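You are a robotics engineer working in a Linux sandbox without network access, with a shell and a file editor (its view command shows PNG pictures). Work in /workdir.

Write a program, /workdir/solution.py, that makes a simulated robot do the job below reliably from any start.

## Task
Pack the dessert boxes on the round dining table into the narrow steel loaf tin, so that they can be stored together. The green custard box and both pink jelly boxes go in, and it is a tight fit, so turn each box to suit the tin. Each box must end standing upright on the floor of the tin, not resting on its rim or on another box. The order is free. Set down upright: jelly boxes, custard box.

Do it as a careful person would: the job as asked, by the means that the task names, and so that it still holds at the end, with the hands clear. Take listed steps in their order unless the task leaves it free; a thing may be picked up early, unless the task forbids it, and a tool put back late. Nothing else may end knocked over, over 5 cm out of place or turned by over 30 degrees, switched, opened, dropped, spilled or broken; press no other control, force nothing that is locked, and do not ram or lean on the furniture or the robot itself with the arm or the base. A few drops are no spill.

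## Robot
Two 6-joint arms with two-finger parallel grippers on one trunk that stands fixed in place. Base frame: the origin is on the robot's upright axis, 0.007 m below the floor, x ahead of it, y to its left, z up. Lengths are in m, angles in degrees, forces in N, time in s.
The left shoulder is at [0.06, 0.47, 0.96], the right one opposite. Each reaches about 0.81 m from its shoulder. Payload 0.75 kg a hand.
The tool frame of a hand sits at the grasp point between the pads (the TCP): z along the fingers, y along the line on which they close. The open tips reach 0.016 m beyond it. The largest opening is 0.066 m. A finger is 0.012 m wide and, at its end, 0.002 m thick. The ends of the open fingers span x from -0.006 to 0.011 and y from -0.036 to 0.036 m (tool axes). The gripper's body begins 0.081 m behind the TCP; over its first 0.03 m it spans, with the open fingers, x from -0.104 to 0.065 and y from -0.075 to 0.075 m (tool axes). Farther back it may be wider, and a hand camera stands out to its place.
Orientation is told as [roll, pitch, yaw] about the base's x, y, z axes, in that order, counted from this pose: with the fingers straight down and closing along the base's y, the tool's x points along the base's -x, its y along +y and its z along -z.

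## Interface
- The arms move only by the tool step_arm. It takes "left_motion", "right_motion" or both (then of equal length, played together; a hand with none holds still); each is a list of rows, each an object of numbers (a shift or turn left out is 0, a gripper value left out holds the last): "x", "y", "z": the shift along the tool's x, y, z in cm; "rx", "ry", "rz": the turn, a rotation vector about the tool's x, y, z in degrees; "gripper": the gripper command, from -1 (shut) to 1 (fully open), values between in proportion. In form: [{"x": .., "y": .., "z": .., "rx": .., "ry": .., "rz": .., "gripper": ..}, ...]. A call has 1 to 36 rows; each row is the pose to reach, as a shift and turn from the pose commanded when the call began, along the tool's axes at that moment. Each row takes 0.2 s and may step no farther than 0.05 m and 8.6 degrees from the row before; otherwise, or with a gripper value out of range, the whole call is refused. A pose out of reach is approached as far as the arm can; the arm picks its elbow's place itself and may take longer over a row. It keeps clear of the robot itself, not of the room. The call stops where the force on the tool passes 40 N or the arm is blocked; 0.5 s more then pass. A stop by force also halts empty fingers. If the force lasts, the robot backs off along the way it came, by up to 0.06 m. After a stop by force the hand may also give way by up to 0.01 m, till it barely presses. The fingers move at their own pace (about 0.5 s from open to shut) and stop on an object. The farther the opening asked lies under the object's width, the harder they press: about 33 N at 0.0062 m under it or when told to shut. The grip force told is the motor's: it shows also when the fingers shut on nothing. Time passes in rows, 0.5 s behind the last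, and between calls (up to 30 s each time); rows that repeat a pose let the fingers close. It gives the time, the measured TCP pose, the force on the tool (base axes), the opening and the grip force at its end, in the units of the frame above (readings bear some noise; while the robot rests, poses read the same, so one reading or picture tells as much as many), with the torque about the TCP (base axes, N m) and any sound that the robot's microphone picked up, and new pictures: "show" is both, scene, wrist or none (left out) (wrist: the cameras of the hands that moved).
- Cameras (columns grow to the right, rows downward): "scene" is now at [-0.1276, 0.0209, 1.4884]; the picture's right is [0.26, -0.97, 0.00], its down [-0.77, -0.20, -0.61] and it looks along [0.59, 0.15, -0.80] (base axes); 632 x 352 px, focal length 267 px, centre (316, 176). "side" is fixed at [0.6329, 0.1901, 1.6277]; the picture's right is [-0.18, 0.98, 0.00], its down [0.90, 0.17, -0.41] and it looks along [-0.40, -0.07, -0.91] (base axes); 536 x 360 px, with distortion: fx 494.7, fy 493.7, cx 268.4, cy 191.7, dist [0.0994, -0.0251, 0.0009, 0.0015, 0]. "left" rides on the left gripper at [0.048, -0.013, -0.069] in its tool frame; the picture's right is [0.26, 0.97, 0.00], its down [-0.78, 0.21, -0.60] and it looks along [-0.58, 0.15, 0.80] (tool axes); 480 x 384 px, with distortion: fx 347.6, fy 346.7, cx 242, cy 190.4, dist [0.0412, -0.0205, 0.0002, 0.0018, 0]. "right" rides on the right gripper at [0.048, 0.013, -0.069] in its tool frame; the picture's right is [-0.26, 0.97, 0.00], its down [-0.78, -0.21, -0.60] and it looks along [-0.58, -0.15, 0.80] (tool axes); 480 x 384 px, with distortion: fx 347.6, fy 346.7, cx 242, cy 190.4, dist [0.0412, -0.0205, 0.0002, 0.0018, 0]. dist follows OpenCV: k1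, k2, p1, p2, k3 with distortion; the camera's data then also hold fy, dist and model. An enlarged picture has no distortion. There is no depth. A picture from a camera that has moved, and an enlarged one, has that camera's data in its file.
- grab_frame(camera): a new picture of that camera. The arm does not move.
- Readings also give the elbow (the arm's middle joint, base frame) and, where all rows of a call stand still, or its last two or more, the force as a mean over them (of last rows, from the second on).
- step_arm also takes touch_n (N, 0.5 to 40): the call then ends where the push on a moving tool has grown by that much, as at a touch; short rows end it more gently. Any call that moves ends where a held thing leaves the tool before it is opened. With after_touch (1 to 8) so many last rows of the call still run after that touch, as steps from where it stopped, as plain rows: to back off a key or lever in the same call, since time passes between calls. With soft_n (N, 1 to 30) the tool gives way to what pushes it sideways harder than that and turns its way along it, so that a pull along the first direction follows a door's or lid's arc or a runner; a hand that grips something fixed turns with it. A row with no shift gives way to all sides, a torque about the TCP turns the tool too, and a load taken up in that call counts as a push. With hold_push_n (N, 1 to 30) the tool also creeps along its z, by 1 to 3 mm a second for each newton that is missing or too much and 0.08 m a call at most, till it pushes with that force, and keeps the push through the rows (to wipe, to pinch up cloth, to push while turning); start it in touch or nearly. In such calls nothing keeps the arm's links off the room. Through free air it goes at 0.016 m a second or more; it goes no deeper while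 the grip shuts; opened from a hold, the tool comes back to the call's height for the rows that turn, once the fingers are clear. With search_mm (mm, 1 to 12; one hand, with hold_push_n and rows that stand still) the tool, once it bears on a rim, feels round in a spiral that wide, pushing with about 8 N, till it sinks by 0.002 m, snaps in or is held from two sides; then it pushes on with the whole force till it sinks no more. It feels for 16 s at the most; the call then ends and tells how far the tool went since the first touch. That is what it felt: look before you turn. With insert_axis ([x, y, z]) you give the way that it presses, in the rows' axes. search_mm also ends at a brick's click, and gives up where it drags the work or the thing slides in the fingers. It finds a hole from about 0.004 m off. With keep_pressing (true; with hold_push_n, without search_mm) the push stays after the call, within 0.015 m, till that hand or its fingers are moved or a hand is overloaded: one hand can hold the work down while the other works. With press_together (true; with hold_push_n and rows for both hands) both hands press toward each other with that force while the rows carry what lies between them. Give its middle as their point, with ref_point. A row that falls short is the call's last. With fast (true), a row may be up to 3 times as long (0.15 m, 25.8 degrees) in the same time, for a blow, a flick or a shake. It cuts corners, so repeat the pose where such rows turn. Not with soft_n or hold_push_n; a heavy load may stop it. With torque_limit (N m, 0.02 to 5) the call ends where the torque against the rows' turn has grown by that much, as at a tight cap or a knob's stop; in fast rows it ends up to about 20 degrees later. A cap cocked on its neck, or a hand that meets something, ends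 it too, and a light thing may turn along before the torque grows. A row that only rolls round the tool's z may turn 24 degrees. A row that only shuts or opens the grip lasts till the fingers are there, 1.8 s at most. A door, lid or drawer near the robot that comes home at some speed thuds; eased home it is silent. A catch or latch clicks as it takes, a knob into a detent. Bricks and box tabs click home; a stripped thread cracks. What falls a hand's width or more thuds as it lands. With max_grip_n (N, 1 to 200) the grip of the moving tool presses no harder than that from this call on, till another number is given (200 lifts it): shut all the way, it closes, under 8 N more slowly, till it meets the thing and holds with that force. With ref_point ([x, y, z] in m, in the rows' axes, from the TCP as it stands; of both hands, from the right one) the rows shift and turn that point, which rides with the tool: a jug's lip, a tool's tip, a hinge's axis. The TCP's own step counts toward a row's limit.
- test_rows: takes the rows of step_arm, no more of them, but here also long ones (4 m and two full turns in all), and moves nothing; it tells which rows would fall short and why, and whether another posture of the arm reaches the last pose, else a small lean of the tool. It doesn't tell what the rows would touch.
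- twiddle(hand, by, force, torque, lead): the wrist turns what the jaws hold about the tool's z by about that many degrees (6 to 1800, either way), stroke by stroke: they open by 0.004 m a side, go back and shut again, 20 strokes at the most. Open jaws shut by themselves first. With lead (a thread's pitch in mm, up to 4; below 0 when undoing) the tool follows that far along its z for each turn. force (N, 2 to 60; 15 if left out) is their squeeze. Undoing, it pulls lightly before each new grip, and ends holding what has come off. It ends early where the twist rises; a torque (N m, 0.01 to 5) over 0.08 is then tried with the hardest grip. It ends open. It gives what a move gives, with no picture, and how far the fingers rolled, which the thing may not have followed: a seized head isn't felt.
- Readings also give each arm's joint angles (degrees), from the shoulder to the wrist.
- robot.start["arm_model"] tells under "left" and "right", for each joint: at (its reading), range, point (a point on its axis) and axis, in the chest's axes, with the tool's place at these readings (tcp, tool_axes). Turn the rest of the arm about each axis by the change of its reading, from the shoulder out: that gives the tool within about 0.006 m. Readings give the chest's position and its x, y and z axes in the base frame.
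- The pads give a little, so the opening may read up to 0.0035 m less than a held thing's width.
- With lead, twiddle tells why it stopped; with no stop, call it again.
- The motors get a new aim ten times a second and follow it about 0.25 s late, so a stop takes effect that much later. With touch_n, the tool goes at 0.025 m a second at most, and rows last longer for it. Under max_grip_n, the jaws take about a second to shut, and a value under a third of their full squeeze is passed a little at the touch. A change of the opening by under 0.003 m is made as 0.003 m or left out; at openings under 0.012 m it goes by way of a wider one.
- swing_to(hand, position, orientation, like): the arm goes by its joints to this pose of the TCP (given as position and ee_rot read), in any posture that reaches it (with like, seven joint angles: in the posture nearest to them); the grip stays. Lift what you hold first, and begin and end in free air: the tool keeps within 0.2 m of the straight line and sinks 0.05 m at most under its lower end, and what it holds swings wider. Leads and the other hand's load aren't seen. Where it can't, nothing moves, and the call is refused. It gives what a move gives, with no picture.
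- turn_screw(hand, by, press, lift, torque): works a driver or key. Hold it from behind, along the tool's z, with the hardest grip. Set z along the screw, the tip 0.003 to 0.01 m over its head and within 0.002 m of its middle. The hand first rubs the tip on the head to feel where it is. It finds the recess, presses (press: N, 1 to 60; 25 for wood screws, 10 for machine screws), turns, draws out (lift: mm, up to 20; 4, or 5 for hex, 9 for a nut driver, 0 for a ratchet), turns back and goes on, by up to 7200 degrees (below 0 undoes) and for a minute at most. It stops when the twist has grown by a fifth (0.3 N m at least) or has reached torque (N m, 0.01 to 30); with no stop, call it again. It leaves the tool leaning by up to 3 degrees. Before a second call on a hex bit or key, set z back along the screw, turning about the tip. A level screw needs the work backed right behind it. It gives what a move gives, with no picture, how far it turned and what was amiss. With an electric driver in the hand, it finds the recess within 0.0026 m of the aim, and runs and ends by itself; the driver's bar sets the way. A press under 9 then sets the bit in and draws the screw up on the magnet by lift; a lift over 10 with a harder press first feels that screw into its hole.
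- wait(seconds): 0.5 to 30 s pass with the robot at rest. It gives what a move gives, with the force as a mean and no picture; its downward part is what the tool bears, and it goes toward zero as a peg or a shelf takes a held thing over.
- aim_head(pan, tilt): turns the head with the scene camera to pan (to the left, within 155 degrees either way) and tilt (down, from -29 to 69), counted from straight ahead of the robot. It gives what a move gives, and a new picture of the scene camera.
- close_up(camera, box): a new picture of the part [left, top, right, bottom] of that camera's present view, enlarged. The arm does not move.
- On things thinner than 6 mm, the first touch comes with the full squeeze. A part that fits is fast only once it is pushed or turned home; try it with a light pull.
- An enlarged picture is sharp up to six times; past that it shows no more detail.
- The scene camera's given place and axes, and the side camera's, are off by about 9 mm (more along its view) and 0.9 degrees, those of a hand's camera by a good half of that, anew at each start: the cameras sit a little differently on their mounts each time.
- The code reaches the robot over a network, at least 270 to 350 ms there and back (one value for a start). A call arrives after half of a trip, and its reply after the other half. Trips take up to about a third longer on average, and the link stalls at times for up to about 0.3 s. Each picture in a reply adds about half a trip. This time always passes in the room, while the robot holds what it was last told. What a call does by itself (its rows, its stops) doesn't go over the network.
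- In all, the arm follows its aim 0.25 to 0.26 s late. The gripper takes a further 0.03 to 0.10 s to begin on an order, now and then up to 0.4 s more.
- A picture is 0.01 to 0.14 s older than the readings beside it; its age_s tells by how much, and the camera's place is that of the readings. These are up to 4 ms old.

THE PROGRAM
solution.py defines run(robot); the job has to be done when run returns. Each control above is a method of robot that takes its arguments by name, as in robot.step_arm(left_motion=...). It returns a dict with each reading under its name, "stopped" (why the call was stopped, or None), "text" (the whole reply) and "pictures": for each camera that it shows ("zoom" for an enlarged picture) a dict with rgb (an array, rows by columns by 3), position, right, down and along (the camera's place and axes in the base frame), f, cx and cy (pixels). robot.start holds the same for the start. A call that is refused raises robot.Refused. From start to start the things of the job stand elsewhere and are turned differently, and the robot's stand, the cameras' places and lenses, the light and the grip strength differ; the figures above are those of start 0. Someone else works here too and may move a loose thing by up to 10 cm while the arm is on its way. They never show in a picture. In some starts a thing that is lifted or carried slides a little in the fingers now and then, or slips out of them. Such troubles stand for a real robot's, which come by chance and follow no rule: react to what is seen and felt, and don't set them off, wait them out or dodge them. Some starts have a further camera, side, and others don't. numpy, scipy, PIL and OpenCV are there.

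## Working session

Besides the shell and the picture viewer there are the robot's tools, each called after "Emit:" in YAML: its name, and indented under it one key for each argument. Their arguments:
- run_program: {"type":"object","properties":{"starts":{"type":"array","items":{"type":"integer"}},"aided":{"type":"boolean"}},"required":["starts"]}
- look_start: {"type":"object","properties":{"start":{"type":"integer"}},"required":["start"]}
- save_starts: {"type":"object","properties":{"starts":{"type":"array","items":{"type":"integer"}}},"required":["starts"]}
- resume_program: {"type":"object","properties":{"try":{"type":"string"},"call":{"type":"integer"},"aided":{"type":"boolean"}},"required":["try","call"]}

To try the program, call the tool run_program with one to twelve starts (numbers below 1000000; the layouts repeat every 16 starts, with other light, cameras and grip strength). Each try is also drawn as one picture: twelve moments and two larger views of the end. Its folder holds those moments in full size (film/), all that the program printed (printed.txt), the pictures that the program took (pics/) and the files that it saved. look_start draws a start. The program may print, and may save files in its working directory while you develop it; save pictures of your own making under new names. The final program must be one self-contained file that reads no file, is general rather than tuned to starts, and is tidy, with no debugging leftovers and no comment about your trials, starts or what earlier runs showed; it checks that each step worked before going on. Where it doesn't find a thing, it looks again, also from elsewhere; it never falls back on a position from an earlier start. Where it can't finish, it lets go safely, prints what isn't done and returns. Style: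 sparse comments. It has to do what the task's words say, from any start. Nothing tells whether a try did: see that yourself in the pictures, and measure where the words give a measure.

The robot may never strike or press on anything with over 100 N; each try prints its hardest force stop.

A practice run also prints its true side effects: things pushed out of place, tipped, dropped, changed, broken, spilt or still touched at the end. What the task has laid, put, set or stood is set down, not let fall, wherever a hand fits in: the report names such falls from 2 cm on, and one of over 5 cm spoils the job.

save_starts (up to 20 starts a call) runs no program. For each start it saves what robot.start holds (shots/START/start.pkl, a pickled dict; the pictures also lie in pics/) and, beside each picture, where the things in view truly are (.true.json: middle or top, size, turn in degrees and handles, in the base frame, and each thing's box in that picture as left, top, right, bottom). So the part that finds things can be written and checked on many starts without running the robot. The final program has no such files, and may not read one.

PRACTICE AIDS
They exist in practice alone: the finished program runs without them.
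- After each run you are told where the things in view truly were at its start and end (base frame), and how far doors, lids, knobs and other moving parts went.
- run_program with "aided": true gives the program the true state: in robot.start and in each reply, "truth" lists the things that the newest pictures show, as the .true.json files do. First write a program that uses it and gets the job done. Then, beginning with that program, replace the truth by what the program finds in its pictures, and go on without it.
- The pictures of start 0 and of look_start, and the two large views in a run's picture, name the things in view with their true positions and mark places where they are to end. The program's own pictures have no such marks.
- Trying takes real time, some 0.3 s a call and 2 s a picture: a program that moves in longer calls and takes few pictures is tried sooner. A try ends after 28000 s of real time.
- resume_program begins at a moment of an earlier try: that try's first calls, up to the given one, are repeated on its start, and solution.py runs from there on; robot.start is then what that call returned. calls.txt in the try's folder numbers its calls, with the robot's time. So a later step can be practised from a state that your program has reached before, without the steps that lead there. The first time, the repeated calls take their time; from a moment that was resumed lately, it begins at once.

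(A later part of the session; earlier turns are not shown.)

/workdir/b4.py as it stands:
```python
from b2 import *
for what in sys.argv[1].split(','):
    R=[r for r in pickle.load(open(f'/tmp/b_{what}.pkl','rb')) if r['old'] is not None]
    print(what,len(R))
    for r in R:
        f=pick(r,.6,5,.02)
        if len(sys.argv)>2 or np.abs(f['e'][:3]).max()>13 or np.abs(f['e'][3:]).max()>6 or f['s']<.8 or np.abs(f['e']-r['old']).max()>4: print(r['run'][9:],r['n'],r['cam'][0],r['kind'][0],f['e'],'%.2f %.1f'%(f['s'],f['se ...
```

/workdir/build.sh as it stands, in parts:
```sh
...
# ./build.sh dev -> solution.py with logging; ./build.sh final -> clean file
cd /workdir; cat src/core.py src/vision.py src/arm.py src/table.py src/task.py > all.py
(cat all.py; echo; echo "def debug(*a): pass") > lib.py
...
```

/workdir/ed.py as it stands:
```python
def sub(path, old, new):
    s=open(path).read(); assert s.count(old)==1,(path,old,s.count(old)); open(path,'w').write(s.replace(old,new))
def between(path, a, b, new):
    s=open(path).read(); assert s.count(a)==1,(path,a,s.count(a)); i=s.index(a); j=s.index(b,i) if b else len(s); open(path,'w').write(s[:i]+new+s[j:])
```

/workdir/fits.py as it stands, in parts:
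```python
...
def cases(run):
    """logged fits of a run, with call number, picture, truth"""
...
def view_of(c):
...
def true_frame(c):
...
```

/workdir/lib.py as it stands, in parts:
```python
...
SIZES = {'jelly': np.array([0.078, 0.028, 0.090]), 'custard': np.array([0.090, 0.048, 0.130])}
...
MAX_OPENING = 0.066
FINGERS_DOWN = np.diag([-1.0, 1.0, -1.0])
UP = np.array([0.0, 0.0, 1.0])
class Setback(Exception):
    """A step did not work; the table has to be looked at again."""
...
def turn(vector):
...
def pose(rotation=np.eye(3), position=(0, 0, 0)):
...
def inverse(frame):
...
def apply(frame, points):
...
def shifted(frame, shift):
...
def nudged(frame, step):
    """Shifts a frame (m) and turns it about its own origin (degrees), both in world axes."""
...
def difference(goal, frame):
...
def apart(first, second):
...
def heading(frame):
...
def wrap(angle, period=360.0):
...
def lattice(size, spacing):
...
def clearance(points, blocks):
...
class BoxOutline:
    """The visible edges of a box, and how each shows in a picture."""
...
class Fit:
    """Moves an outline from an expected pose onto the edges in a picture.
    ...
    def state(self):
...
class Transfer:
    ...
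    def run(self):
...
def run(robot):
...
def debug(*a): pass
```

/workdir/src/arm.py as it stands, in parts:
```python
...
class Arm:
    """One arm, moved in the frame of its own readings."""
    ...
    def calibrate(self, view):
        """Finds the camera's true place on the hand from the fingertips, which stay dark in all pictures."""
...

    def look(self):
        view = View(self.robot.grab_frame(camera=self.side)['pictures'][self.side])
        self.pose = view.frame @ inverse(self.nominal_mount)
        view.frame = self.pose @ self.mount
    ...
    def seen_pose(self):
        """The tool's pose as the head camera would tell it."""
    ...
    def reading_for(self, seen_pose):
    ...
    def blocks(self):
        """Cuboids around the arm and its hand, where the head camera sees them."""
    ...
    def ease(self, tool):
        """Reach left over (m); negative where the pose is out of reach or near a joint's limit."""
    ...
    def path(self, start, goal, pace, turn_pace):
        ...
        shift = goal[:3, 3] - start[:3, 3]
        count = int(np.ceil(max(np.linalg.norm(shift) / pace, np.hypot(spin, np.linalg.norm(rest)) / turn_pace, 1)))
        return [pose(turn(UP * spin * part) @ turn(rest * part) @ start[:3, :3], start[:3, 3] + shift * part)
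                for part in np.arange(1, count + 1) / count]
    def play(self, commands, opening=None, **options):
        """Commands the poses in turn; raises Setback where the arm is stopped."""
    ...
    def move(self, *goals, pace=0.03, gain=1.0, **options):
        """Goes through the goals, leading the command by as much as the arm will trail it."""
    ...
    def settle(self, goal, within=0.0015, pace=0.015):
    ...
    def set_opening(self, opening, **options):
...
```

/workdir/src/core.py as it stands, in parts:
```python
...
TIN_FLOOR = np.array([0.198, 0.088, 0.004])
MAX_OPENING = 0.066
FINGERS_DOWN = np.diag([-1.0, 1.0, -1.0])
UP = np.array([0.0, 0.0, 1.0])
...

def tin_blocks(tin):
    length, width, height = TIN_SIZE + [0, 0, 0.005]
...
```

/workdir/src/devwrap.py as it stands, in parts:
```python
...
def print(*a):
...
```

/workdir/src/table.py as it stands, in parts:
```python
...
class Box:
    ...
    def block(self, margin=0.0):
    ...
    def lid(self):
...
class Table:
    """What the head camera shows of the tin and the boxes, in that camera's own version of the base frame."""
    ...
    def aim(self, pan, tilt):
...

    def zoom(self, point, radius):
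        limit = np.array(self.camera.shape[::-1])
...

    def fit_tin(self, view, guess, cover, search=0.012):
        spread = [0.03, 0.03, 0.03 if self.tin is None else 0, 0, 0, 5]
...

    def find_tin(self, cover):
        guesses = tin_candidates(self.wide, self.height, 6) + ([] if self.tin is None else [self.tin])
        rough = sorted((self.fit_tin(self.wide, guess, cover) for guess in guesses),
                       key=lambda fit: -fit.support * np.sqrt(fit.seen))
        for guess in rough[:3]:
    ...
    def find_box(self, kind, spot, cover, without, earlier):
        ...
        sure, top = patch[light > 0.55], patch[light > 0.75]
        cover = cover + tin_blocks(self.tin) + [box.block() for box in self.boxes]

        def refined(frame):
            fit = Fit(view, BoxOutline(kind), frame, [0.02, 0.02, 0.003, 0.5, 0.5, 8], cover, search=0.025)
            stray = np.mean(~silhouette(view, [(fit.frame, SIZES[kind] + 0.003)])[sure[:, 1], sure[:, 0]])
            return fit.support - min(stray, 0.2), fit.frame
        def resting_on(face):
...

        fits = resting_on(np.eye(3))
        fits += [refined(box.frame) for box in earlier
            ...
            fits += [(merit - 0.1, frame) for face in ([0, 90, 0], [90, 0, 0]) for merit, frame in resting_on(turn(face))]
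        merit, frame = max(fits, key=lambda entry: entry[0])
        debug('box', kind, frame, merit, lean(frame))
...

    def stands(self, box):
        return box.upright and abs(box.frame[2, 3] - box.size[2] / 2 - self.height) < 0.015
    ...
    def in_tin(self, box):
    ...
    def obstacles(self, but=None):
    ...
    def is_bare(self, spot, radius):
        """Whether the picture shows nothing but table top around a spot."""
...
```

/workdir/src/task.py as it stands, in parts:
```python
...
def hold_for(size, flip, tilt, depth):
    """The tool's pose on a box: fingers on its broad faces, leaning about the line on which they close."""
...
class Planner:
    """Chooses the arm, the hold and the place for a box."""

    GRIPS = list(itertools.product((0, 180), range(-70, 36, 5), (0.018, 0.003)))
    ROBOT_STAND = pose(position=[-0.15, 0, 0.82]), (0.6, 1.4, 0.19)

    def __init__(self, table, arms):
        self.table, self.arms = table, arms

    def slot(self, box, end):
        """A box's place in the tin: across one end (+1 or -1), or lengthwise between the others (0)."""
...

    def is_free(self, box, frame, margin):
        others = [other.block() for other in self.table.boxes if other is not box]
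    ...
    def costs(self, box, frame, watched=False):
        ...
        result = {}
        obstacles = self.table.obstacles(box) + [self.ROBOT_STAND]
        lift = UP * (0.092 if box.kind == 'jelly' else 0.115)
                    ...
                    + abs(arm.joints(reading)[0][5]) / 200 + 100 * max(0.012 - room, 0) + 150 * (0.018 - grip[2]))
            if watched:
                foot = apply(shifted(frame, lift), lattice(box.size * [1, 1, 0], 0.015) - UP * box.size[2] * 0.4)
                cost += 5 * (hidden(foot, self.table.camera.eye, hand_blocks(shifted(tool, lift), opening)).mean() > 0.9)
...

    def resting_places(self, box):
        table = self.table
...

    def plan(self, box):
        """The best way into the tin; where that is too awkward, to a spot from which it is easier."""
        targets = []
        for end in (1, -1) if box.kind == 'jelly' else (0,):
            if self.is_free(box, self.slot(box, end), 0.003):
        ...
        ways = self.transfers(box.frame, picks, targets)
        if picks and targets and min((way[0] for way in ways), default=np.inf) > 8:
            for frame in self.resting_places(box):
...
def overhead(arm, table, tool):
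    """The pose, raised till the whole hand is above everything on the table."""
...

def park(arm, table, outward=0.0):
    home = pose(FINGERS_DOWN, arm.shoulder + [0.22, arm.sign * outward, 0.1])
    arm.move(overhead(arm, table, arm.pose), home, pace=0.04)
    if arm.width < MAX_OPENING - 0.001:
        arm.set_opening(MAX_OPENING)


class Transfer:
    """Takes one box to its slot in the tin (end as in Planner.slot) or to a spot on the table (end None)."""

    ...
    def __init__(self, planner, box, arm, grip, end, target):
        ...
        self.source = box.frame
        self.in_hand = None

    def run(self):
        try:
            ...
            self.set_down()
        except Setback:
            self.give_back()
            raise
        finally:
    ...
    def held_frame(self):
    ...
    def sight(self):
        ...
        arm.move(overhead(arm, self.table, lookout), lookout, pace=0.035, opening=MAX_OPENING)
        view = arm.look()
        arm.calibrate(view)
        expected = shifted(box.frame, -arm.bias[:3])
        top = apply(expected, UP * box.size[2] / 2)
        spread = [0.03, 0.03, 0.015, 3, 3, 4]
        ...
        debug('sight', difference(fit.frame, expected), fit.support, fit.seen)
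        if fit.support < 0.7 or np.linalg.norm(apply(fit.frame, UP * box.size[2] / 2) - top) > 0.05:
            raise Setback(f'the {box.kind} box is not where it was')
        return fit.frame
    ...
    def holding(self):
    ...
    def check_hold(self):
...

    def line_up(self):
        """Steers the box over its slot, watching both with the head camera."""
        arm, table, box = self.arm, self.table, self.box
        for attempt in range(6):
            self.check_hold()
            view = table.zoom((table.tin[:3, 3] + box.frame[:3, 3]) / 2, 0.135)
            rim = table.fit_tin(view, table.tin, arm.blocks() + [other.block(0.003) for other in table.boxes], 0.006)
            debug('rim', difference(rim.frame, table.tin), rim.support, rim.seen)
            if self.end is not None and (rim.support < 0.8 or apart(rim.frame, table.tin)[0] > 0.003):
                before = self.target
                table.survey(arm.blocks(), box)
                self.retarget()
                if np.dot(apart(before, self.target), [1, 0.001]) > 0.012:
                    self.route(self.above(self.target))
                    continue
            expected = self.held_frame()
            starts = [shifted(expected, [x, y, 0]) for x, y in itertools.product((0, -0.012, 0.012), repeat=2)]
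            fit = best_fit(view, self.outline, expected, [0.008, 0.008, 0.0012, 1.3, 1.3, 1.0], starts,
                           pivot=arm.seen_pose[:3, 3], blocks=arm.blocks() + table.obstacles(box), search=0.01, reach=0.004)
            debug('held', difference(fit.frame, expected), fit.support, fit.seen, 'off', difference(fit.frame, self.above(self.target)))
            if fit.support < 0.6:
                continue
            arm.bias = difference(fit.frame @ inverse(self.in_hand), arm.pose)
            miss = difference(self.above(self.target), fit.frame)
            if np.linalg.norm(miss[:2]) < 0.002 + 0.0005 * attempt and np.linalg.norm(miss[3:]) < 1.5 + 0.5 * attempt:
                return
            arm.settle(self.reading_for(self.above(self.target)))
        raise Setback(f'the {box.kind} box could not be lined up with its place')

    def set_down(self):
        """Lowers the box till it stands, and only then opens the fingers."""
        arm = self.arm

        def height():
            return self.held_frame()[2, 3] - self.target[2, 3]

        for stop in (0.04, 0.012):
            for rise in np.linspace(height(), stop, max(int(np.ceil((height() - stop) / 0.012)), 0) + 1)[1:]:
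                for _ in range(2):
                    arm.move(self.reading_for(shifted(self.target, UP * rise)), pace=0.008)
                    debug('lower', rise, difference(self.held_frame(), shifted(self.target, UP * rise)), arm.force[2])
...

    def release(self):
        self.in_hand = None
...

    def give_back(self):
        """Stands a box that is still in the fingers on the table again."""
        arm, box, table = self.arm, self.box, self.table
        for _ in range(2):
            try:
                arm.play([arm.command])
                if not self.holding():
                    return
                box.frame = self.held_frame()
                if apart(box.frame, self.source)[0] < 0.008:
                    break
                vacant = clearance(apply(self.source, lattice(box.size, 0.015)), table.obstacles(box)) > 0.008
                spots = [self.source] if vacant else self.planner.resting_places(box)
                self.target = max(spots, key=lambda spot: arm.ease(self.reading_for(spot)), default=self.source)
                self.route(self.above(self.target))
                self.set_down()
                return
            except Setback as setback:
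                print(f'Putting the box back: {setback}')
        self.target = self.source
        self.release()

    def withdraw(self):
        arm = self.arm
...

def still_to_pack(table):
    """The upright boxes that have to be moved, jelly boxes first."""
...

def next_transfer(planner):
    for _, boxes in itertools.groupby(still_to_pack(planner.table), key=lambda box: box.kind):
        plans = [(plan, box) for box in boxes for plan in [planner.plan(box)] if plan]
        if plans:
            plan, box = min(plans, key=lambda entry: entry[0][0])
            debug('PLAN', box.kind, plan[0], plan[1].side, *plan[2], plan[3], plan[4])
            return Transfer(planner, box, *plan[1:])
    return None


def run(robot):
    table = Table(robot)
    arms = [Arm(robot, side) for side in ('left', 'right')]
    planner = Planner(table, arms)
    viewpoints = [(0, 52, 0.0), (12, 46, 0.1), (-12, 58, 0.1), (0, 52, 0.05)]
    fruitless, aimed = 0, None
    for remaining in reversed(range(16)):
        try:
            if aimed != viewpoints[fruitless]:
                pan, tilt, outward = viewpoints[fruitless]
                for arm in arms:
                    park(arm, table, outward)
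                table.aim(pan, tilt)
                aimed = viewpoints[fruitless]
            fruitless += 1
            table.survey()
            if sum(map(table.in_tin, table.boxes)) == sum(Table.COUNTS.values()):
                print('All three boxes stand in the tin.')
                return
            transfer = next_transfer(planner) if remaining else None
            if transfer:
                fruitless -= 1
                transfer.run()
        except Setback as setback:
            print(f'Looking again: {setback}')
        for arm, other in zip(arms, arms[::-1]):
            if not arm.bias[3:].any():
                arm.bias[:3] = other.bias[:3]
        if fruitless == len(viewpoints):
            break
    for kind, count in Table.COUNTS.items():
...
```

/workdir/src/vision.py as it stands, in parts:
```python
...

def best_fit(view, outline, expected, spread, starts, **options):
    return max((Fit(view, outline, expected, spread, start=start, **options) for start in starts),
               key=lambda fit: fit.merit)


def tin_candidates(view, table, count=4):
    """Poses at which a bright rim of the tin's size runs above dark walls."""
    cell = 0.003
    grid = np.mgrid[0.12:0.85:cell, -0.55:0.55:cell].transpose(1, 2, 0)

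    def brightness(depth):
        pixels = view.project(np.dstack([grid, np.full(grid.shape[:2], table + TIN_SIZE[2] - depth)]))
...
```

View /tmp/a.png

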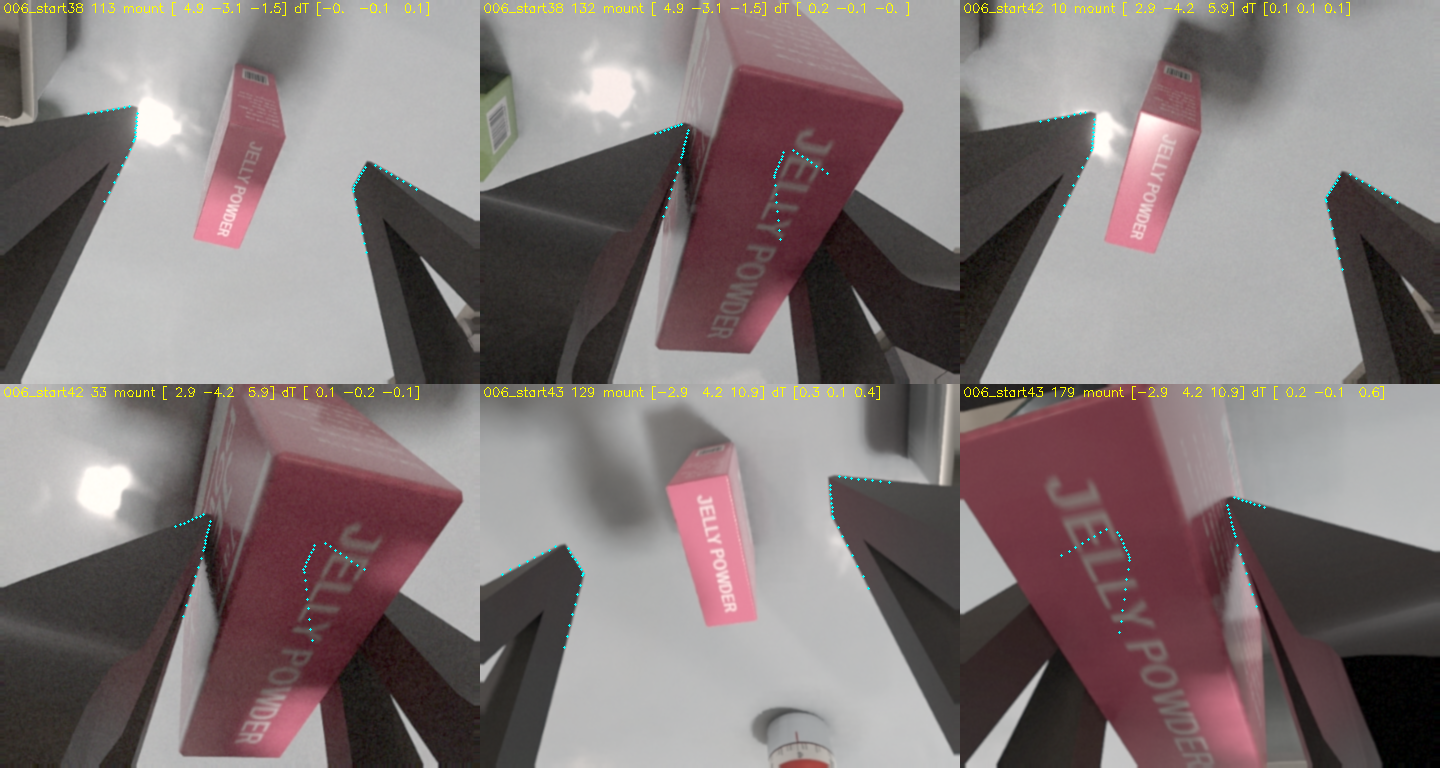

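```bash
cd /workdir && cat > b7.py <<'E'
# replay sight->approach->hold chains with the present fit; prints box tilt in the arm's frame (should stay const) and in-hand roll
import os; os.environ['OMP_NUM_THREADS']='1'; os.environ['OPENBLAS_NUM_THREADS']='1'
from fits import *
cv2.setNumThreads(1)
from multiprocessing import Pool
def bf(v,c,exp,spread,starts):
    F=[Fit(v,BoxOutline(c['kind']),exp,spread,start=s,**c['options']) for s in starts]
    return max(F,key=lambda f:(f.support-.6)*f.seen-.05*(f.state()**2).sum())
def work(run):
    out=[];k=0
    for c in cases(run):
        if c['what']=='sight':
            k+=1
            if k>4: break
            f=bf(view_of(c),c,c['expected'],c['spread'],c['starts']); out.append([f"{run[9:]} {c['n']} {c['cam'][0]}{c['kind'][0]}",[],[]])
        elif c['what']=='approach':
            f=bf(view_of(c),c,f.frame,[.004,.004,.003,1.5,1.5,1.5],[shifted(f.frame,UP*d) for d in(0,.004,-.004)])
        else: continue
        out[-1][1].append(np.degrees(f.frame[:2,2])); out[-1][2].append(f.support)
    return out
with Pool(2) as p: R=sum(p.map(work,sorted(r.split('/')[1] for r in glob.glob(f'runs/{sys.argv[1]}*')),1),[])
for n,t,s in R:
    t=np.array(t)
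    if np.ptp(t,axis=0).max()>2 or min(s)<.85: print(n,'roll',t[:,1],'pitch',t[:,0],'%.2f'%min(s))
print(len(R))
E
python3 b7.py 006
```

```text
38 65 rj roll [2.2 2.  2.1 2.1] pitch [ 0.3  0.4  0.5 -0.4] 0.81
38 113 lj roll [-1.6 -1.8 -2.1 -1.9 -1.8] pitch [-1.7 -0.1  0.9  0.5  0.7] 0.97
39 10 lj roll [-1.  -0.6 -0.5  0.4] pitch [5.6 7.8 8.5 5.8] 0.75
42 131 lj roll [ 1.5  0.9  0.7 -0.6] pitch [-3.  -3.  -3.3 -2.8] 0.90
43 203 lj roll [-1.3 -1.4 -1.2 -1. ] pitch [-4.8 -4.8 -3.5 -2.5] 0.48
40
```

```bash
cd /workdir && python3 b1.py held,sight,approach 006 && python3 b2.py | grep -v start43 && python3 b4.py sight | grep -v '^4[03]'; sed -n 7,10p runs/006_start39/dbg.txt; python3 - <<'E'
from b2 import *
r=[r for r in pickle.load(open('/tmp/b_sight.pkl','rb')) if r['run']=='006_start39' and r['n']==10][0]
for f in r['F']: print(f['e'],round(f['s'],2),round(f['seen'],1),round(f['prior'],1),f['cov'])
E
python3 b3.py sight 3 006_start39:10 006_start43:203 006_start38:65
```

```text
held 82
sight 58
approach 183
82 old bad 23 oracle 7
0.4 [[np.int64(11), np.int64(11), np.int64(11)], [np.int64(11), np.int64(11), np.int64(11)], [np.int64(11), np.int64(11), np.int64(11)]]
0.6 [[np.int64(11), np.int64(11), np.int64(11)], [np.int64(11), np.int64(11), np.int64(11)], [np.int64(12), np.int64(12), np.int64(11)]]
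0.75 [[np.int64(17), np.int64(17), np.int64(11)], [np.int64(12), np.int64(12), np.int64(11)], [np.int64(12), np.int64(12), np.int64(12)]]
[-0.3 -0.5 -0.6 -0.8] [1.8 2.8 2.7 2.7]
006_start36 39 jelly [-1.6 -0.2 -6.  -0.1] 0.98 4.2 [ -8.1 -13.5 -10.4 -12.9]
006_start36 43 jelly [-2.  -0.5 -5.1 -1. ] 0.97 5.0 [-6.3 -0.4 -5.9 -1.1]
006_start36 47 jelly [-1.8 -0.8 -6.2 -0.2] 0.98 4.1 [ -8.1 -14.  -10.5 -13.3]
006_start38 140 jelly [-4.3 -0.7 -5.5 -0.8] 0.98 4.4 [-6.1 -0.7 -6.2 -0.8]
006_start42 45 jelly [-6.5  0.1 -1.6 -0.1] 0.98 4.0 [-8.9 -0.1 -3.2 -0.1]
006_start42 52 jelly [-3.1  0.1 -5.7 -0.4] 0.98 4.0 [-5.7 -0.  -5.5 -0.5]
sight 58
34 65 r j [-4.6  2.3 -0.4  1.8  1.2 -0.6] 1.00 5.5 [-2.3  2.1 -5.1  2.1 -2.5 -0.7]
38 65 r j [ 0.3 -6.4  0.6 -2.2  0.2 -3.9] 0.81 6.7 [ 5.4 -8.3 -7.1 -1.4 -4.  -2.5]
38 113 l j [-3.1  5.1  0.9  1.6 -1.7 -1.6] 0.97 5.8 [ 0.3  6.  -5.2  5.9 -5.8 -0.6]
39 10 l j [ 9.5  2.9 -5.4  1.1  5.6  3.2] 0.90 6.8 [ 0.8  2.  -0.7  1.6 -1.1  3.1]
41 127 r j [-1.3 10.3  1.1  2.  -1.5  0.5] 1.00 5.6 [ 1.6  9.2 -4.5 -1.3 -5.   0.7]
42 10 l j [ 2.4 -6.4  0.9  1.2 -2.9 -4.8] 0.92 6.0 [ 3.6 -6.2 -2.8  1.  -7.6 -4.8]
45 10 l j [-1.9  0.5 -0.1 -0.  -0.5 -1.4] 0.99 5.1 [ 0.5  1.6 -4.7  5.9 -3.2 -1.1]
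 #12 approach 0.053 [-1.0 -3.0 -1.1|-0.1 0.0 -0.1] 0.991 4.04
 #15 approach 0.048 [0.0 -0.5 -0.3|-0.1 -0.1 -0.0] 1 3.58
 #17 approach 0 [-2.0 -0.8 0.9|-0.0 -0.0 -0.2] 1 5.08
 #17 bias [6.6 5.0 4.9|-1.3 1.1 -2.9]
[ 9.5  2.9 -5.4  1.1  5.6  3.2] 0.9 6.8 4.7 9576
[ 1.   2.  -0.9  1.5 -1.3  3.1] 0.9 5.2 1.2 9576
[ 0.9  2.  -0.8  1.5 -1.4  3.1] 0.9 5.2 1.2 9576
[ 0.8  2.  -0.8  1.5 -1.5  3.1] 0.9 5.2 1.3 9576
[-17.7  -0.9  16.6  -1.3  -7.4   0.6] 0.68 4.0 7.7 9576
[ 0.8  2.  -0.7  1.5 -1.4  3.1] 0.9 5.2 1.2 9576
```

View /tmp/a.png

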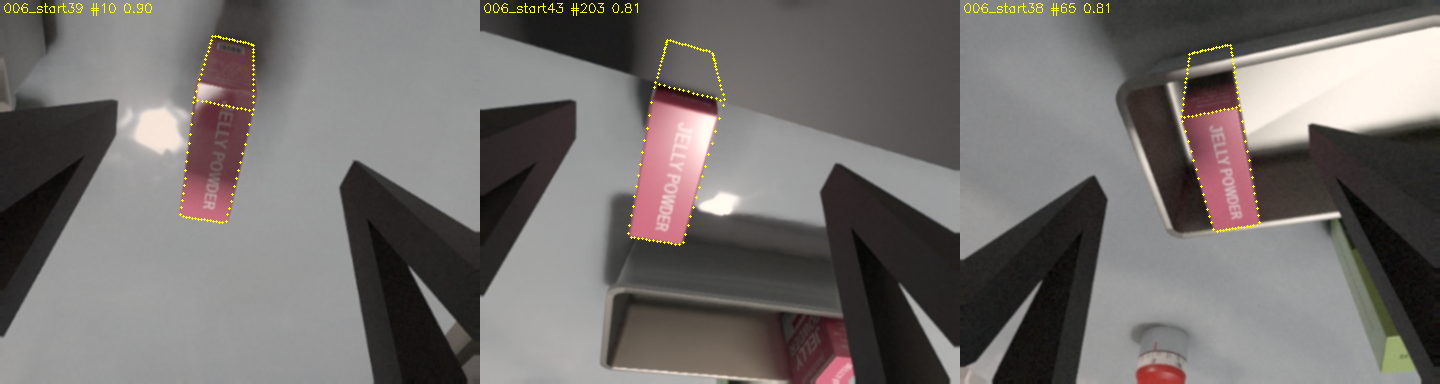

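```bash
cd /workdir && cat > b2.py <<'E'
import pickle,numpy as np,itertools,sys
np.set_printoptions(precision=1,suppress=True,linewidth=170)
def merit(r,f,al=.6,be=.01,ga=.01): return f['s']+ga*f['seen']+al*f['cov']/(max(f['cov'] for f in r['F'])+1)-be*f['prior']
def pick(r,*a): return max(r['F'],key=lambda f:merit(r,f))
if __name__=='__main__':
    H=[r for r in pickle.load(open('/tmp/b_held.pkl','rb')) if r['old'] is not None]
    S=[r for r in pickle.load(open('/tmp/b_sight.pkl','rb')) if r['old'] is not None]
    def margins(*a):
        M=[]
        for R,size,tol in((H,lambda e:np.abs(e).max(),3),(S,lambda e:np.linalg.norm(e*[1,1,1,2,2,0]),5)):
            m=[]
            for r in R:
                b=min(size(f['e']) for f in r['F'] if f['s']>.5 or f is r['F'][0])
                good=[merit(r,f,*a) for f in r['F'] if size(f['e'])<b+tol]; bad=[merit(r,f,*a) for f in r['F'] if size(f['e'])>=b+tol]
                if bad: m.append((max(good)-max(bad),r['run'],r['n']))
            M.append(sorted(m))
        return M
    for a in itertools.product((0,.5,1),(.003,.01),(0,.02)):
        print(a,[' '.join('%.2f'%x[0] for x in m[:7]) for m in margins(*a)])
    print([[x[1:] for x in m[:5]] for m in margins()])
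E
python3 b2.py
```

```text
(0, 0.003, 0) ['-0.24 -0.21 -0.14 -0.10 -0.03 -0.00 0.03', '-0.34 -0.00 0.01 0.02 0.03 0.05 0.06']
(0, 0.003, 0.02) ['-0.23 -0.20 -0.13 -0.09 -0.03 0.02 0.02', '-0.34 -0.02 0.03 0.05 0.05 0.07 0.07']
(0, 0.01, 0) ['-0.24 -0.22 -0.14 -0.09 -0.03 -0.02 0.02', '-0.33 0.02 0.03 0.07 0.08 0.10 0.12']
(0, 0.01, 0.02) ['-0.23 -0.21 -0.13 -0.09 -0.03 0.01 0.02', '-0.33 -0.00 0.06 0.09 0.11 0.14 0.14']
(0.5, 0.003, 0) ['-0.22 -0.21 -0.13 -0.10 -0.03 0.02 0.03', '-0.34 -0.00 0.01 0.03 0.03 0.05 0.06']
(0.5, 0.003, 0.02) ['-0.21 -0.20 -0.12 -0.09 -0.03 0.02 0.05', '-0.34 -0.02 0.03 0.05 0.06 0.06 0.07']
(0.5, 0.01, 0) ['-0.22 -0.22 -0.13 -0.09 -0.03 0.02 0.02', '-0.33 0.02 0.03 0.07 0.08 0.10 0.12']
(0.5, 0.01, 0.02) ['-0.22 -0.21 -0.12 -0.08 -0.03 0.02 0.04', '-0.33 -0.00 0.06 0.09 0.11 0.13 0.14']
(1, 0.003, 0) ['-0.21 -0.21 -0.12 -0.09 -0.03 0.03 0.05', '-0.34 -0.00 0.01 0.02 0.03 0.05 0.06']
(1, 0.003, 0.02) ['-0.20 -0.20 -0.11 -0.09 -0.02 0.02 0.07', '-0.34 -0.02 0.03 0.05 0.05 0.06 0.07']
(1, 0.01, 0) ['-0.22 -0.20 -0.13 -0.09 -0.03 0.02 0.03', '-0.33 0.02 0.03 0.07 0.09 0.09 0.12']
(1, 0.01, 0.02) ['-0.21 -0.20 -0.12 -0.08 -0.03 0.02 0.04', '-0.33 -0.00 0.06 0.09 0.12 0.12 0.14']
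[[('006_start43', 168), ('006_start43', 175), ('006_start43', 165), ('006_start43', 171), ('006_start43', 160)], [('006_start44', 11), ('006_start39', 10), ('006_start38', 65), ('006_start45', 109), ('006_start42', 10)]]
```

```bash
cd /workdir && python3 - <<'E'
from ed import *
V='src/vision.py'; A='src/arm.py'; T='src/table.py'; K='src/task.py'
between(V,"def best_fit(","def tin_candidates",'''def best_fit(view, outline, expected, spread, starts, **options):
    """Of the fits from several starts, the one that best matches edges, colour and expectation."""
    fits = [Fit(view, outline, expected, spread, start=start, **options) for start in starts]
    colour = (tint(view.rgb, outline.kind) > 0.13).astype(np.uint8)
    colour = cv2.morphologyEx(colour, cv2.MORPH_CLOSE, np.ones((15, 15), np.uint8))
    covered = np.array([colour[silhouette(view, [(fit.frame, outline.size + 0.002)])].sum() for fit in fits])
    merits = [fit.support + 0.01 * (fit.seen - (fit.state() ** 2).sum()) for fit in fits]
    return fits[np.argmax(merits + 0.6 * covered / (covered.max() + 1))]


''')
sub(A,'''    def look(self):
        view = View(self.robot.grab_frame(camera=self.side)['pictures'][self.side])
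''','''    def look(self, balance=None):
        view = View(self.robot.grab_frame(camera=self.side)['pictures'][self.side], balance)
''')
sub(A,'''        count = int(np.ceil(max(np.linalg.norm(shift) / pace, np.hypot(spin, np.linalg.norm(rest)) / turn_pace, 1)))
''','''        # A nearly straight elbow has to move slowly, or its friction reads as a large force.
        elbow_pace = 0.0025 * first[2] * last[2]
        count = int(np.ceil(max(np.linalg.norm(shift) / pace, np.hypot(spin, np.linalg.norm(rest)) / turn_pace,
                                abs(last[2] - first[2]) / elbow_pace, 1)))
''')
between(T,"    def zoom(self, point, radius):","    def fit_tin(",'''    def zoom(self, point, radius, rebalance=False):
        limit = np.array(self.camera.shape[::-1])
        half = np.minimum(radius * self.camera.scale(point) * limit / limit[1], limit / 2)
        middle = np.clip(self.camera.project(point), half, limit - half)
        box = np.round(np.r_[middle - half, middle + half]).astype(int).tolist()
        picture = self.robot.close_up(camera='scene', box=box)['pictures']['zoom']
        return View(picture, None if rebalance else self.wide.balance)

    def survey(self, cover=(), held=None):
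        """Finds the tin and the boxes anew; cover lists what stands in the way."""
        self.wide = self.zoom(np.array([0.42, 0.04, self.height + 0.04]), 0.3, rebalance=True)
        cover = list(cover) + ([held.block(0.004)] if held else [])
        self.find_tin(cover)
        earlier = self.boxes
        self.boxes = [box for box in earlier if box is held or hidden(box.lid(), self.wide.eye, cover).mean() > 0.5]
        for kind, count in self.COUNTS.items():
            ruled_out = [held.block(0.03)] if held and held.kind == kind else []
            for _ in range(count + 3):
                same = [box.block(0.004) for box in self.boxes if box.kind == kind]
                spots = [self.wide.at_height(patch.mean(axis=0), self.height + SIZES[kind][2] / 2)
                         for patch in patches(self.wide, kind, 5, 50, same + ruled_out)]
                spots = [spot for spot in spots if 0.12 < spot[0] < 0.9 and abs(spot[1]) < 0.65]
                if len(same) == count or not spots:
                    break
                box = self.find_box(kind, spots[0], cover, same + ruled_out, earlier)
                if box:
                    self.boxes.append(box)
                else:
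                    ruled_out.append((pose(position=spots[0]), np.full(3, 0.07)))

''')
sub(T,'''    def find_tin(self, cover):
''','''    def find_tin(self, cover):
        if self.tin is not None and self.fit_tin(self.wide, self.tin, cover, 0).seen < 3.5:
            return
''')
sub(T,'''        def refined(frame):
            fit = Fit(view, BoxOutline(kind), frame, [0.02, 0.02, 0.003, 0.5, 0.5, 8], cover, search=0.025)
''','''        def refined(frame, search=0.025):
            fit = Fit(view, BoxOutline(kind), frame, [0.02, 0.02, 0.003, 0.5, 0.5, 8], cover, search=search)
''')
between(T,"        fits = resting_on(np.eye(3))","        merit, frame = max(fits",'''        fits = [refined(box.frame, 0.008) for box in earlier
                if box.kind == kind and self.stands(box) and np.linalg.norm(box.frame[:3, 3] - spot) < 0.06]
        for face, handicap in (([0, 0, 0], 0), ([0, 90, 0], 0.1), ([90, 0, 0], 0.1)):
            if max((merit for merit, _ in fits), default=0) < 0.93 - handicap:
                fits += [(merit - handicap, frame) for merit, frame in resting_on(turn(face))]
''')
sub(T,'''    def stands(self, box):''','''    def has_moved(self, box, cover):
        fit = Fit(self.zoom(box.frame[:3, 3], 0.11), BoxOutline(box.kind), box.frame, [0.004, 0.004, 0.003, 0.5, 0.5, 2],
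                  cover + self.obstacles(box), reach=0.004)
        debug('moved', difference(fit.frame, box.frame), fit.support, fit.seen)
        return fit.seen > 1.5 and fit.support < 0.65

    def stands(self, box):''')

# planner
sub(K,'''        self.table, self.arms = table, arms
''','''        self.table, self.arms = table, arms
        self.failed_holds = []
''')
sub(K,'''            if watched:
''','''            failures = sum(np.dot(apart(tool, other), [25, 0.1]) < 1 for other in self.failed_holds)
            cost += 2 * max(failures - 1, 0)
            if watched:
''')
between(K,"    def resting_places(","    def plan(",'''    def resting_places(self, box, count=40):
        """Free places on the table, those best reached by both arms first."""
        table = self.table
        spots = sorted(np.mgrid[0.26:0.52:0.015, -0.3:0.3:0.015].reshape(2, -1).T,
                       key=lambda spot: max(np.linalg.norm(spot - arm.shoulder[:2]) for arm in self.arms))
        frames = (pose(turn(UP * (heading(box.frame) + yaw)), np.r_[spot, table.height + box.size[2] / 2])
                  for spot in spots if table.is_bare(spot, 0.065) for yaw in (0, 45, -45, 90, -90))
        free = (frame for frame in frames
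                if clearance(apply(frame, lattice(box.size, 0.015)), table.obstacles(box)) > 0.03)
        return list(itertools.islice(free, count))

''')
sub(K,"default=np.inf) > 8:","default=np.inf) > 6:")
between(K,"def park(","class Transfer",'''def park(arm, table, outward=0.0):
    home = pose(FINGERS_DOWN, arm.shoulder + [0.22, arm.sign * outward, 0.1])
    if apart(home, arm.pose)[0] > 0.035:
        arm.move(overhead(arm, table, arm.pose), home, pace=0.04)
    if arm.width < MAX_OPENING - 0.001:
        arm.set_opening(MAX_OPENING)


''')
sub(K,'''        self.in_hand = None

    def run(self):''','''        self.in_hand = self.balance = None

    def run(self):''')
sub(K,'''        except Setback:
            self.give_back()''','''        except Setback:
            self.planner.failed_holds.append(self.source @ hold_for(self.box.size, *self.grip))
            self.give_back()''')
sub(K,'''        arm.calibrate(view)
''','''        arm.calibrate(view)
        self.balance = view.balance
''')
sub(K,'''        if fit.support < 0.7 or np.linalg.norm(apply(fit.frame, UP * box.size[2] / 2) - top) > 0.05:
''','''        if fit.support < 0.65 or apart(fit.frame, expected)[0] > 0.06 or self.table.has_moved(box, arm.blocks()):
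''')
sub(K,'''                view = arm.look()
                fit = self.track(view, frame, [0.004, 0.004, 0.003, 1, 1, 1.5],''','''                view = arm.look(self.balance)
                fit = self.track(view, frame, [0.004, 0.004, 0.003, 1.5, 1.5, 1.5],''')
sub(K,'''        view = arm.look()
        expected = arm.pose @ self.in_hand''','''        view = arm.look(self.balance)
        expected = arm.pose @ self.in_hand''')
between(K,"    def line_up(self):","    def release(self):",'''    def line_up(self):
        """Steers the box over its place, watching both with the head camera."""
        arm, table, box = self.arm, self.table, self.box
        bias_at_grasp = arm.bias.copy()
        for tolerance in np.linspace(1, 2.5, 6) * (3 if self.end is None else 1):
            self.check_hold()
            view = table.zoom((table.tin[:3, 3] + box.frame[:3, 3]) / 2, 0.135)
            rim = table.fit_tin(view, table.tin, arm.blocks() + [other.block(0.003) for other in table.boxes], 0.006)
            debug('rim', difference(rim.frame, table.tin), rim.support, rim.seen)
            if self.end is not None and (rim.support < 0.8 or apart(rim.frame, table.tin)[0] > 0.003):
                before = self.target
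                table.survey(arm.blocks(), box)
                self.retarget()
                if np.dot(apart(before, self.target), [1, 0.001]) > 0.012:
                    self.route(self.above(self.target))
                    continue
            expected = nudged(arm.pose, bias_at_grasp) @ self.in_hand
            starts = [shifted(box.frame, [x, y, 0]) for x, y in itertools.product((0, -0.012, 0.012), repeat=2)]
            fit = best_fit(view, self.outline, expected, [0.008, 0.008, 0.0012, 1.5, 1.3, 0.8], starts, search=0.01,
                           reach=0.004, pivot=arm.seen_pose[:3, 3], blocks=arm.blocks() + table.obstacles(box))
            debug('held', difference(fit.frame, expected), fit.support, fit.seen, 'off', difference(fit.frame, self.above(self.target)))
            if fit.support > 0.6:
                arm.bias = difference(fit.frame @ inverse(self.in_hand), arm.pose)
            elif fit.seen > 2:
                break
            miss = difference(self.above(self.target), self.held_frame())
            if np.linalg.norm(miss[:2]) < 0.002 * tolerance and np.linalg.norm(miss[3:]) < 1.5 * tolerance:
                return
            arm.settle(self.reading_for(self.above(self.target)))
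        raise Setback(f'the {box.kind} box could not be lined up with its place')

    def height(self):
        return self.held_frame()[2, 3] - self.target[2, 3]

    def set_down(self):
        """Lowers the box till it stands, and only then opens the fingers."""
        arm = self.arm
        for stop in (0.04, 0.012):
            steps = max(int(np.ceil((self.height() - stop) / 0.012)), 0)
            for rise in np.linspace(self.height(), stop, steps + 1)[1:]:
                for _ in range(2):
                    arm.move(self.reading_for(shifted(self.target, UP * rise)), pace=0.008)
                    debug('lower', rise, difference(self.held_frame(), shifted(self.target, UP * rise)), arm.force[2])
                    if self.height() < rise + 0.006:
                        break
                else:
                    raise Setback(f'the {self.box.kind} box meets something on its way down')
            self.check_hold()
        self.touch_down()
        if self.height() > 0.007:
            self.check_hold()
            if self.height() > 0.009:
                raise Setback(f'the {self.box.kind} box does not get down to the floor')
        self.release()

    def touch_down(self):
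        """Creeps down till the hand no longer follows, then takes the pressure off."""
        arm = self.arm
        trail = [(arm.command, self.height())]
        while len(trail) < 4 or trail[-4][1] - trail[-1][1] > 0.0025:
            if self.height() < -0.02:
                raise Setback(f'the {self.box.kind} box finds no ground')
            arm.play([shifted(arm.command, UP * -0.0025)] * 2)
            trail.append((arm.command, self.height()))
        debug('touch', *(round(level * 1000, 1) for _, level in trail), difference(self.held_frame(), self.target))
        arm.play([shifted(trail[-4][0], UP * 0.003)])

''')
between(K,"    def give_back(self):","    def withdraw(self):",'''    def give_back(self):
        """Stands a box that is still in the fingers on the table again; failing that, on what is below it."""
        arm, box, table = self.arm, self.box, self.table
        for last_try in (False, False, True):
            try:
                arm.play([arm.command])
                if not self.holding():
                    return
                box.frame, self.target = self.held_frame(), self.source
                if last_try or apart(box.frame, self.source)[0] < 0.008:
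                    self.touch_down()
                    break
                if clearance(apply(self.source, lattice(box.size, 0.015)), table.obstacles(box)) < 0.008:
                    self.target = max(self.planner.resting_places(box), default=self.source,
                                      key=lambda spot: arm.ease(self.reading_for(spot)))
                self.route(self.above(self.target))
                self.set_down()
                return
            except Setback as setback:
                print(f'Putting the box back: {setback}')
        self.release()

''')
between(K,"def still_to_pack(table):",None,'''def next_transfer(planner):
    """Jelly boxes go first; a box in the tin is moved again only where it is in the way of the rest."""
    table = planner.table
    waiting = [box for box in table.boxes if table.stands(box) and not table.in_tin(box)]
    groups = [[box for box in waiting if box.kind == kind] for kind in ('jelly', 'custard')]
    packed = sorted(filter(table.in_tin, table.boxes), key=planner.misplacement, reverse=True)
    groups += [[box] for box in packed if waiting and planner.misplacement(box) > 0.006]
    for boxes in groups:
        plans = [(plan, box) for box in boxes for plan in [planner.plan(box)] if plan]
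        if plans:
            plan, box = min(plans, key=lambda entry: entry[0][0])
            debug('PLAN', box.kind, plan[0], plan[1].side, *plan[2], plan[3], plan[4])
            return Transfer(planner, box, *plan[1:])
    return None


def run(robot):
    table = Table(robot)
    arms = [Arm(robot, side) for side in ('left', 'right')]
    planner = Planner(table, arms)
    total = sum(Table.COUNTS.values())
    viewpoints = [(0, 52, 0.0), (12, 46, 0.1), (-12, 58, 0.1), (0, 52, 0.05)]
    fruitless, aimed = 0, None
    for remaining in reversed(range(20)):
        pan, tilt, outward = viewpoints[fruitless]
        fruitless += 1
        try:
            for arm in arms:
                park(arm, table, outward)
            if aimed != (pan, tilt):
                table.aim(pan, tilt)
                aimed = pan, tilt
            table.survey()
            if sum(map(table.in_tin, table.boxes)) == total:
                print('All three boxes stand in the tin.')
                return
            if remaining and (len(table.boxes) == total or fruitless == len(viewpoints)):
                transfer = next_transfer(planner)
                if transfer:
                    fruitless = 0
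                    transfer.run()
        except Setback as setback:
            print(f'Looking again: {setback}')
        for arm, other in zip(arms, arms[::-1]):
            if not arm.bias[3:].any():
                arm.bias[:3] = other.bias[:3]
        if fruitless == len(viewpoints):
            break
    for kind, count in Table.COUNTS.items():
        packed = sum(table.in_tin(box) for box in table.boxes if box.kind == kind)
        if packed < count:
            print(f'Not done: {count - packed} {kind} box(es) not standing in the tin.')
''')
sub(K,'''    def is_free(self, box, frame, margin):''','''    def misplacement(self, box):
        """How far a box's corners are from those of the nearest slot."""
        return min(apart(slot, box.frame)[0] + np.radians(abs(wrap(heading(slot) - heading(box.frame), 180))) * 0.04
                   for slot in (self.slot(box, end) for end in self.ENDS[box.kind]))

    def is_free(self, box, frame, margin):''')
sub(K,"        for end in (1, -1) if box.kind == 'jelly' else (0,):","        for end in self.ENDS[box.kind]:")
sub(K,"    GRIPS = list(","    ENDS = {'jelly': (1, -1), 'custard': (0,)}\n    GRIPS = list(")
E
./build.sh dev; cat > b8.py <<'E'
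# find_box offline
import os; os.environ['OMP_NUM_THREADS']='1'; os.environ['OPENBLAS_NUM_THREADS']='1'
from fits import *
cv2.setNumThreads(1)
from multiprocessing import Pool
def work(run):
    out=[]; D=[]
    lib.debug=lambda *a: D.append(a)
    C=[c for c in cases(run) if c['what']=='box']
    for c in C[:3]+C[5:20:3]+C[-3:]:
        t=Table(None); t.tin=c['tin_']; t.height=c['height']; t.boxes=[Box(*b) for b in c['boxes']]; v=view_of(c); t.zoom=lambda *a:v; D.clear()
        b=t.find_box(c['kind'],c['spot'],c['cover'],c['without'],[]); tr=true_frame(c)
        e=None if b is None or tr is None else np.r_[(b.frame-tr)[:3,3]*1000,wrap(heading(b.frame)-heading(tr)-heading(c['tin'])+heading(c['true_tin']),180)]
        out.append((run,c['n'],c['kind'],e,D[-1][3] if D else None,len(c['cover']),b is not None and t.in_tin(b)))
    return out
with Pool(2) as p: R=sum(p.map(work,sorted(r.split('/')[1] for r in glob.glob(f'runs/{sys.argv[1]}*')),1),[])
for r in R:
    if r[3] is None or np.abs(r[3][:3]).max()>8 or abs(r[3][3])>2 or r[4]<.8: print(*r)
for k in('jelly','custard'):
  for i in(0,1):
    E=np.array([r[3] for r in R if r[3] is not None and r[2]==k and r[6]==i]); print(k,i,len(E),E.mean(0),E.std(0))
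E
time python3 b8.py 006
```

```text
1264 solution.py
006_start43 201 jelly [31.5  2.5  0.   0.1] 0.7113241388772924 0 False
006_start43 490 jelly [31.6  2.6 -0.   0.4] 0.6919177937143971 0 False
jelly 0 51 [ 1.7 -0.2  0.   0.1] [6.3 1.2 0.  0.4]
jelly 1 34 [0.3 0.  0.  0.3] [0.8 0.6 0.  0.4]
custard 0 37 [ 0.2  0.   0.  -0.1] [0.9 0.8 0.  0.2]
custard 1 10 [ 0.3 -0.1  0.   0. ] [0.6 0.6 0.  0.3]
real	1m3.149s
user	1m59.099s
sys	0m0.494s
```

```bash
cd /workdir && python3 - <<'E'
from ed import *
V='src/vision.py'; A='src/arm.py'; T='src/table.py'; K='src/task.py'
sub('src/core.py',"MAX_OPENING = 0.066\n","MAX_OPENING = 0.066\n")
sub('src/core.py',"def tin_blocks(tin):","def stand_block():\n    \"\"\"The platform that carries the arms.\"\"\"\n    return pose(position=[-0.15, 0, 0.82]), (0.6, 1.4, 0.19)\n\n\ndef tin_blocks(tin):")
sub(K,"    ROBOT_STAND = pose(position=[-0.15, 0, 0.82]), (0.6, 1.4, 0.19)\n","")
sub(K,"[self.ROBOT_STAND]","[stand_block()]")
sub(T,"cover = cover + tin_blocks(self.tin) + [box.block() for box in self.boxes]","cover = cover + self.obstacles() + [stand_block()]")
E
./build.sh dev; python3 b8.py 006_start43
```

```text
1268 solution.py
jelly 0 5 [-0.9  0.2  0.   0.1] [2.1 1.  0.  0.2]
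jelly 1 2 [1.2 0.2 0.  0.1] [0. 0. 0. 0.]
custard 0 4 [ 1.8 -0.9  0.  -0. ] [0.1 0.1 0.  0.1]
custard 1 0 nan nan/workdir/b8.py:21: RuntimeWarning: Mean of empty slice.
  E=np.array([r[3] for r in R if r[3] is not None and r[2]==k and r[6]==i]); print(k,i,len(E),E.mean(0),E.std(0))
numpy/_core/_methods.py:144: RuntimeWarning: invalid value encountered in scalar divide
  ret = ret.dtype.type(ret / rcount)
numpy/_core/_methods.py:222: RuntimeWarning: Degrees of freedom <= 0 for slice
  ret = _var(a, axis=axis, dtype=dtype, out=out, ddof=ddof,
numpy/_core/_methods.py:180: RuntimeWarning: invalid value encountered in divide
  arrmean = um.true_divide(arrmean, div, out=arrmean,
numpy/_core/_methods.py:214: RuntimeWarning: invalid value encountered in scalar divide
  ret = ret.dtype.type(ret / rcount)
```

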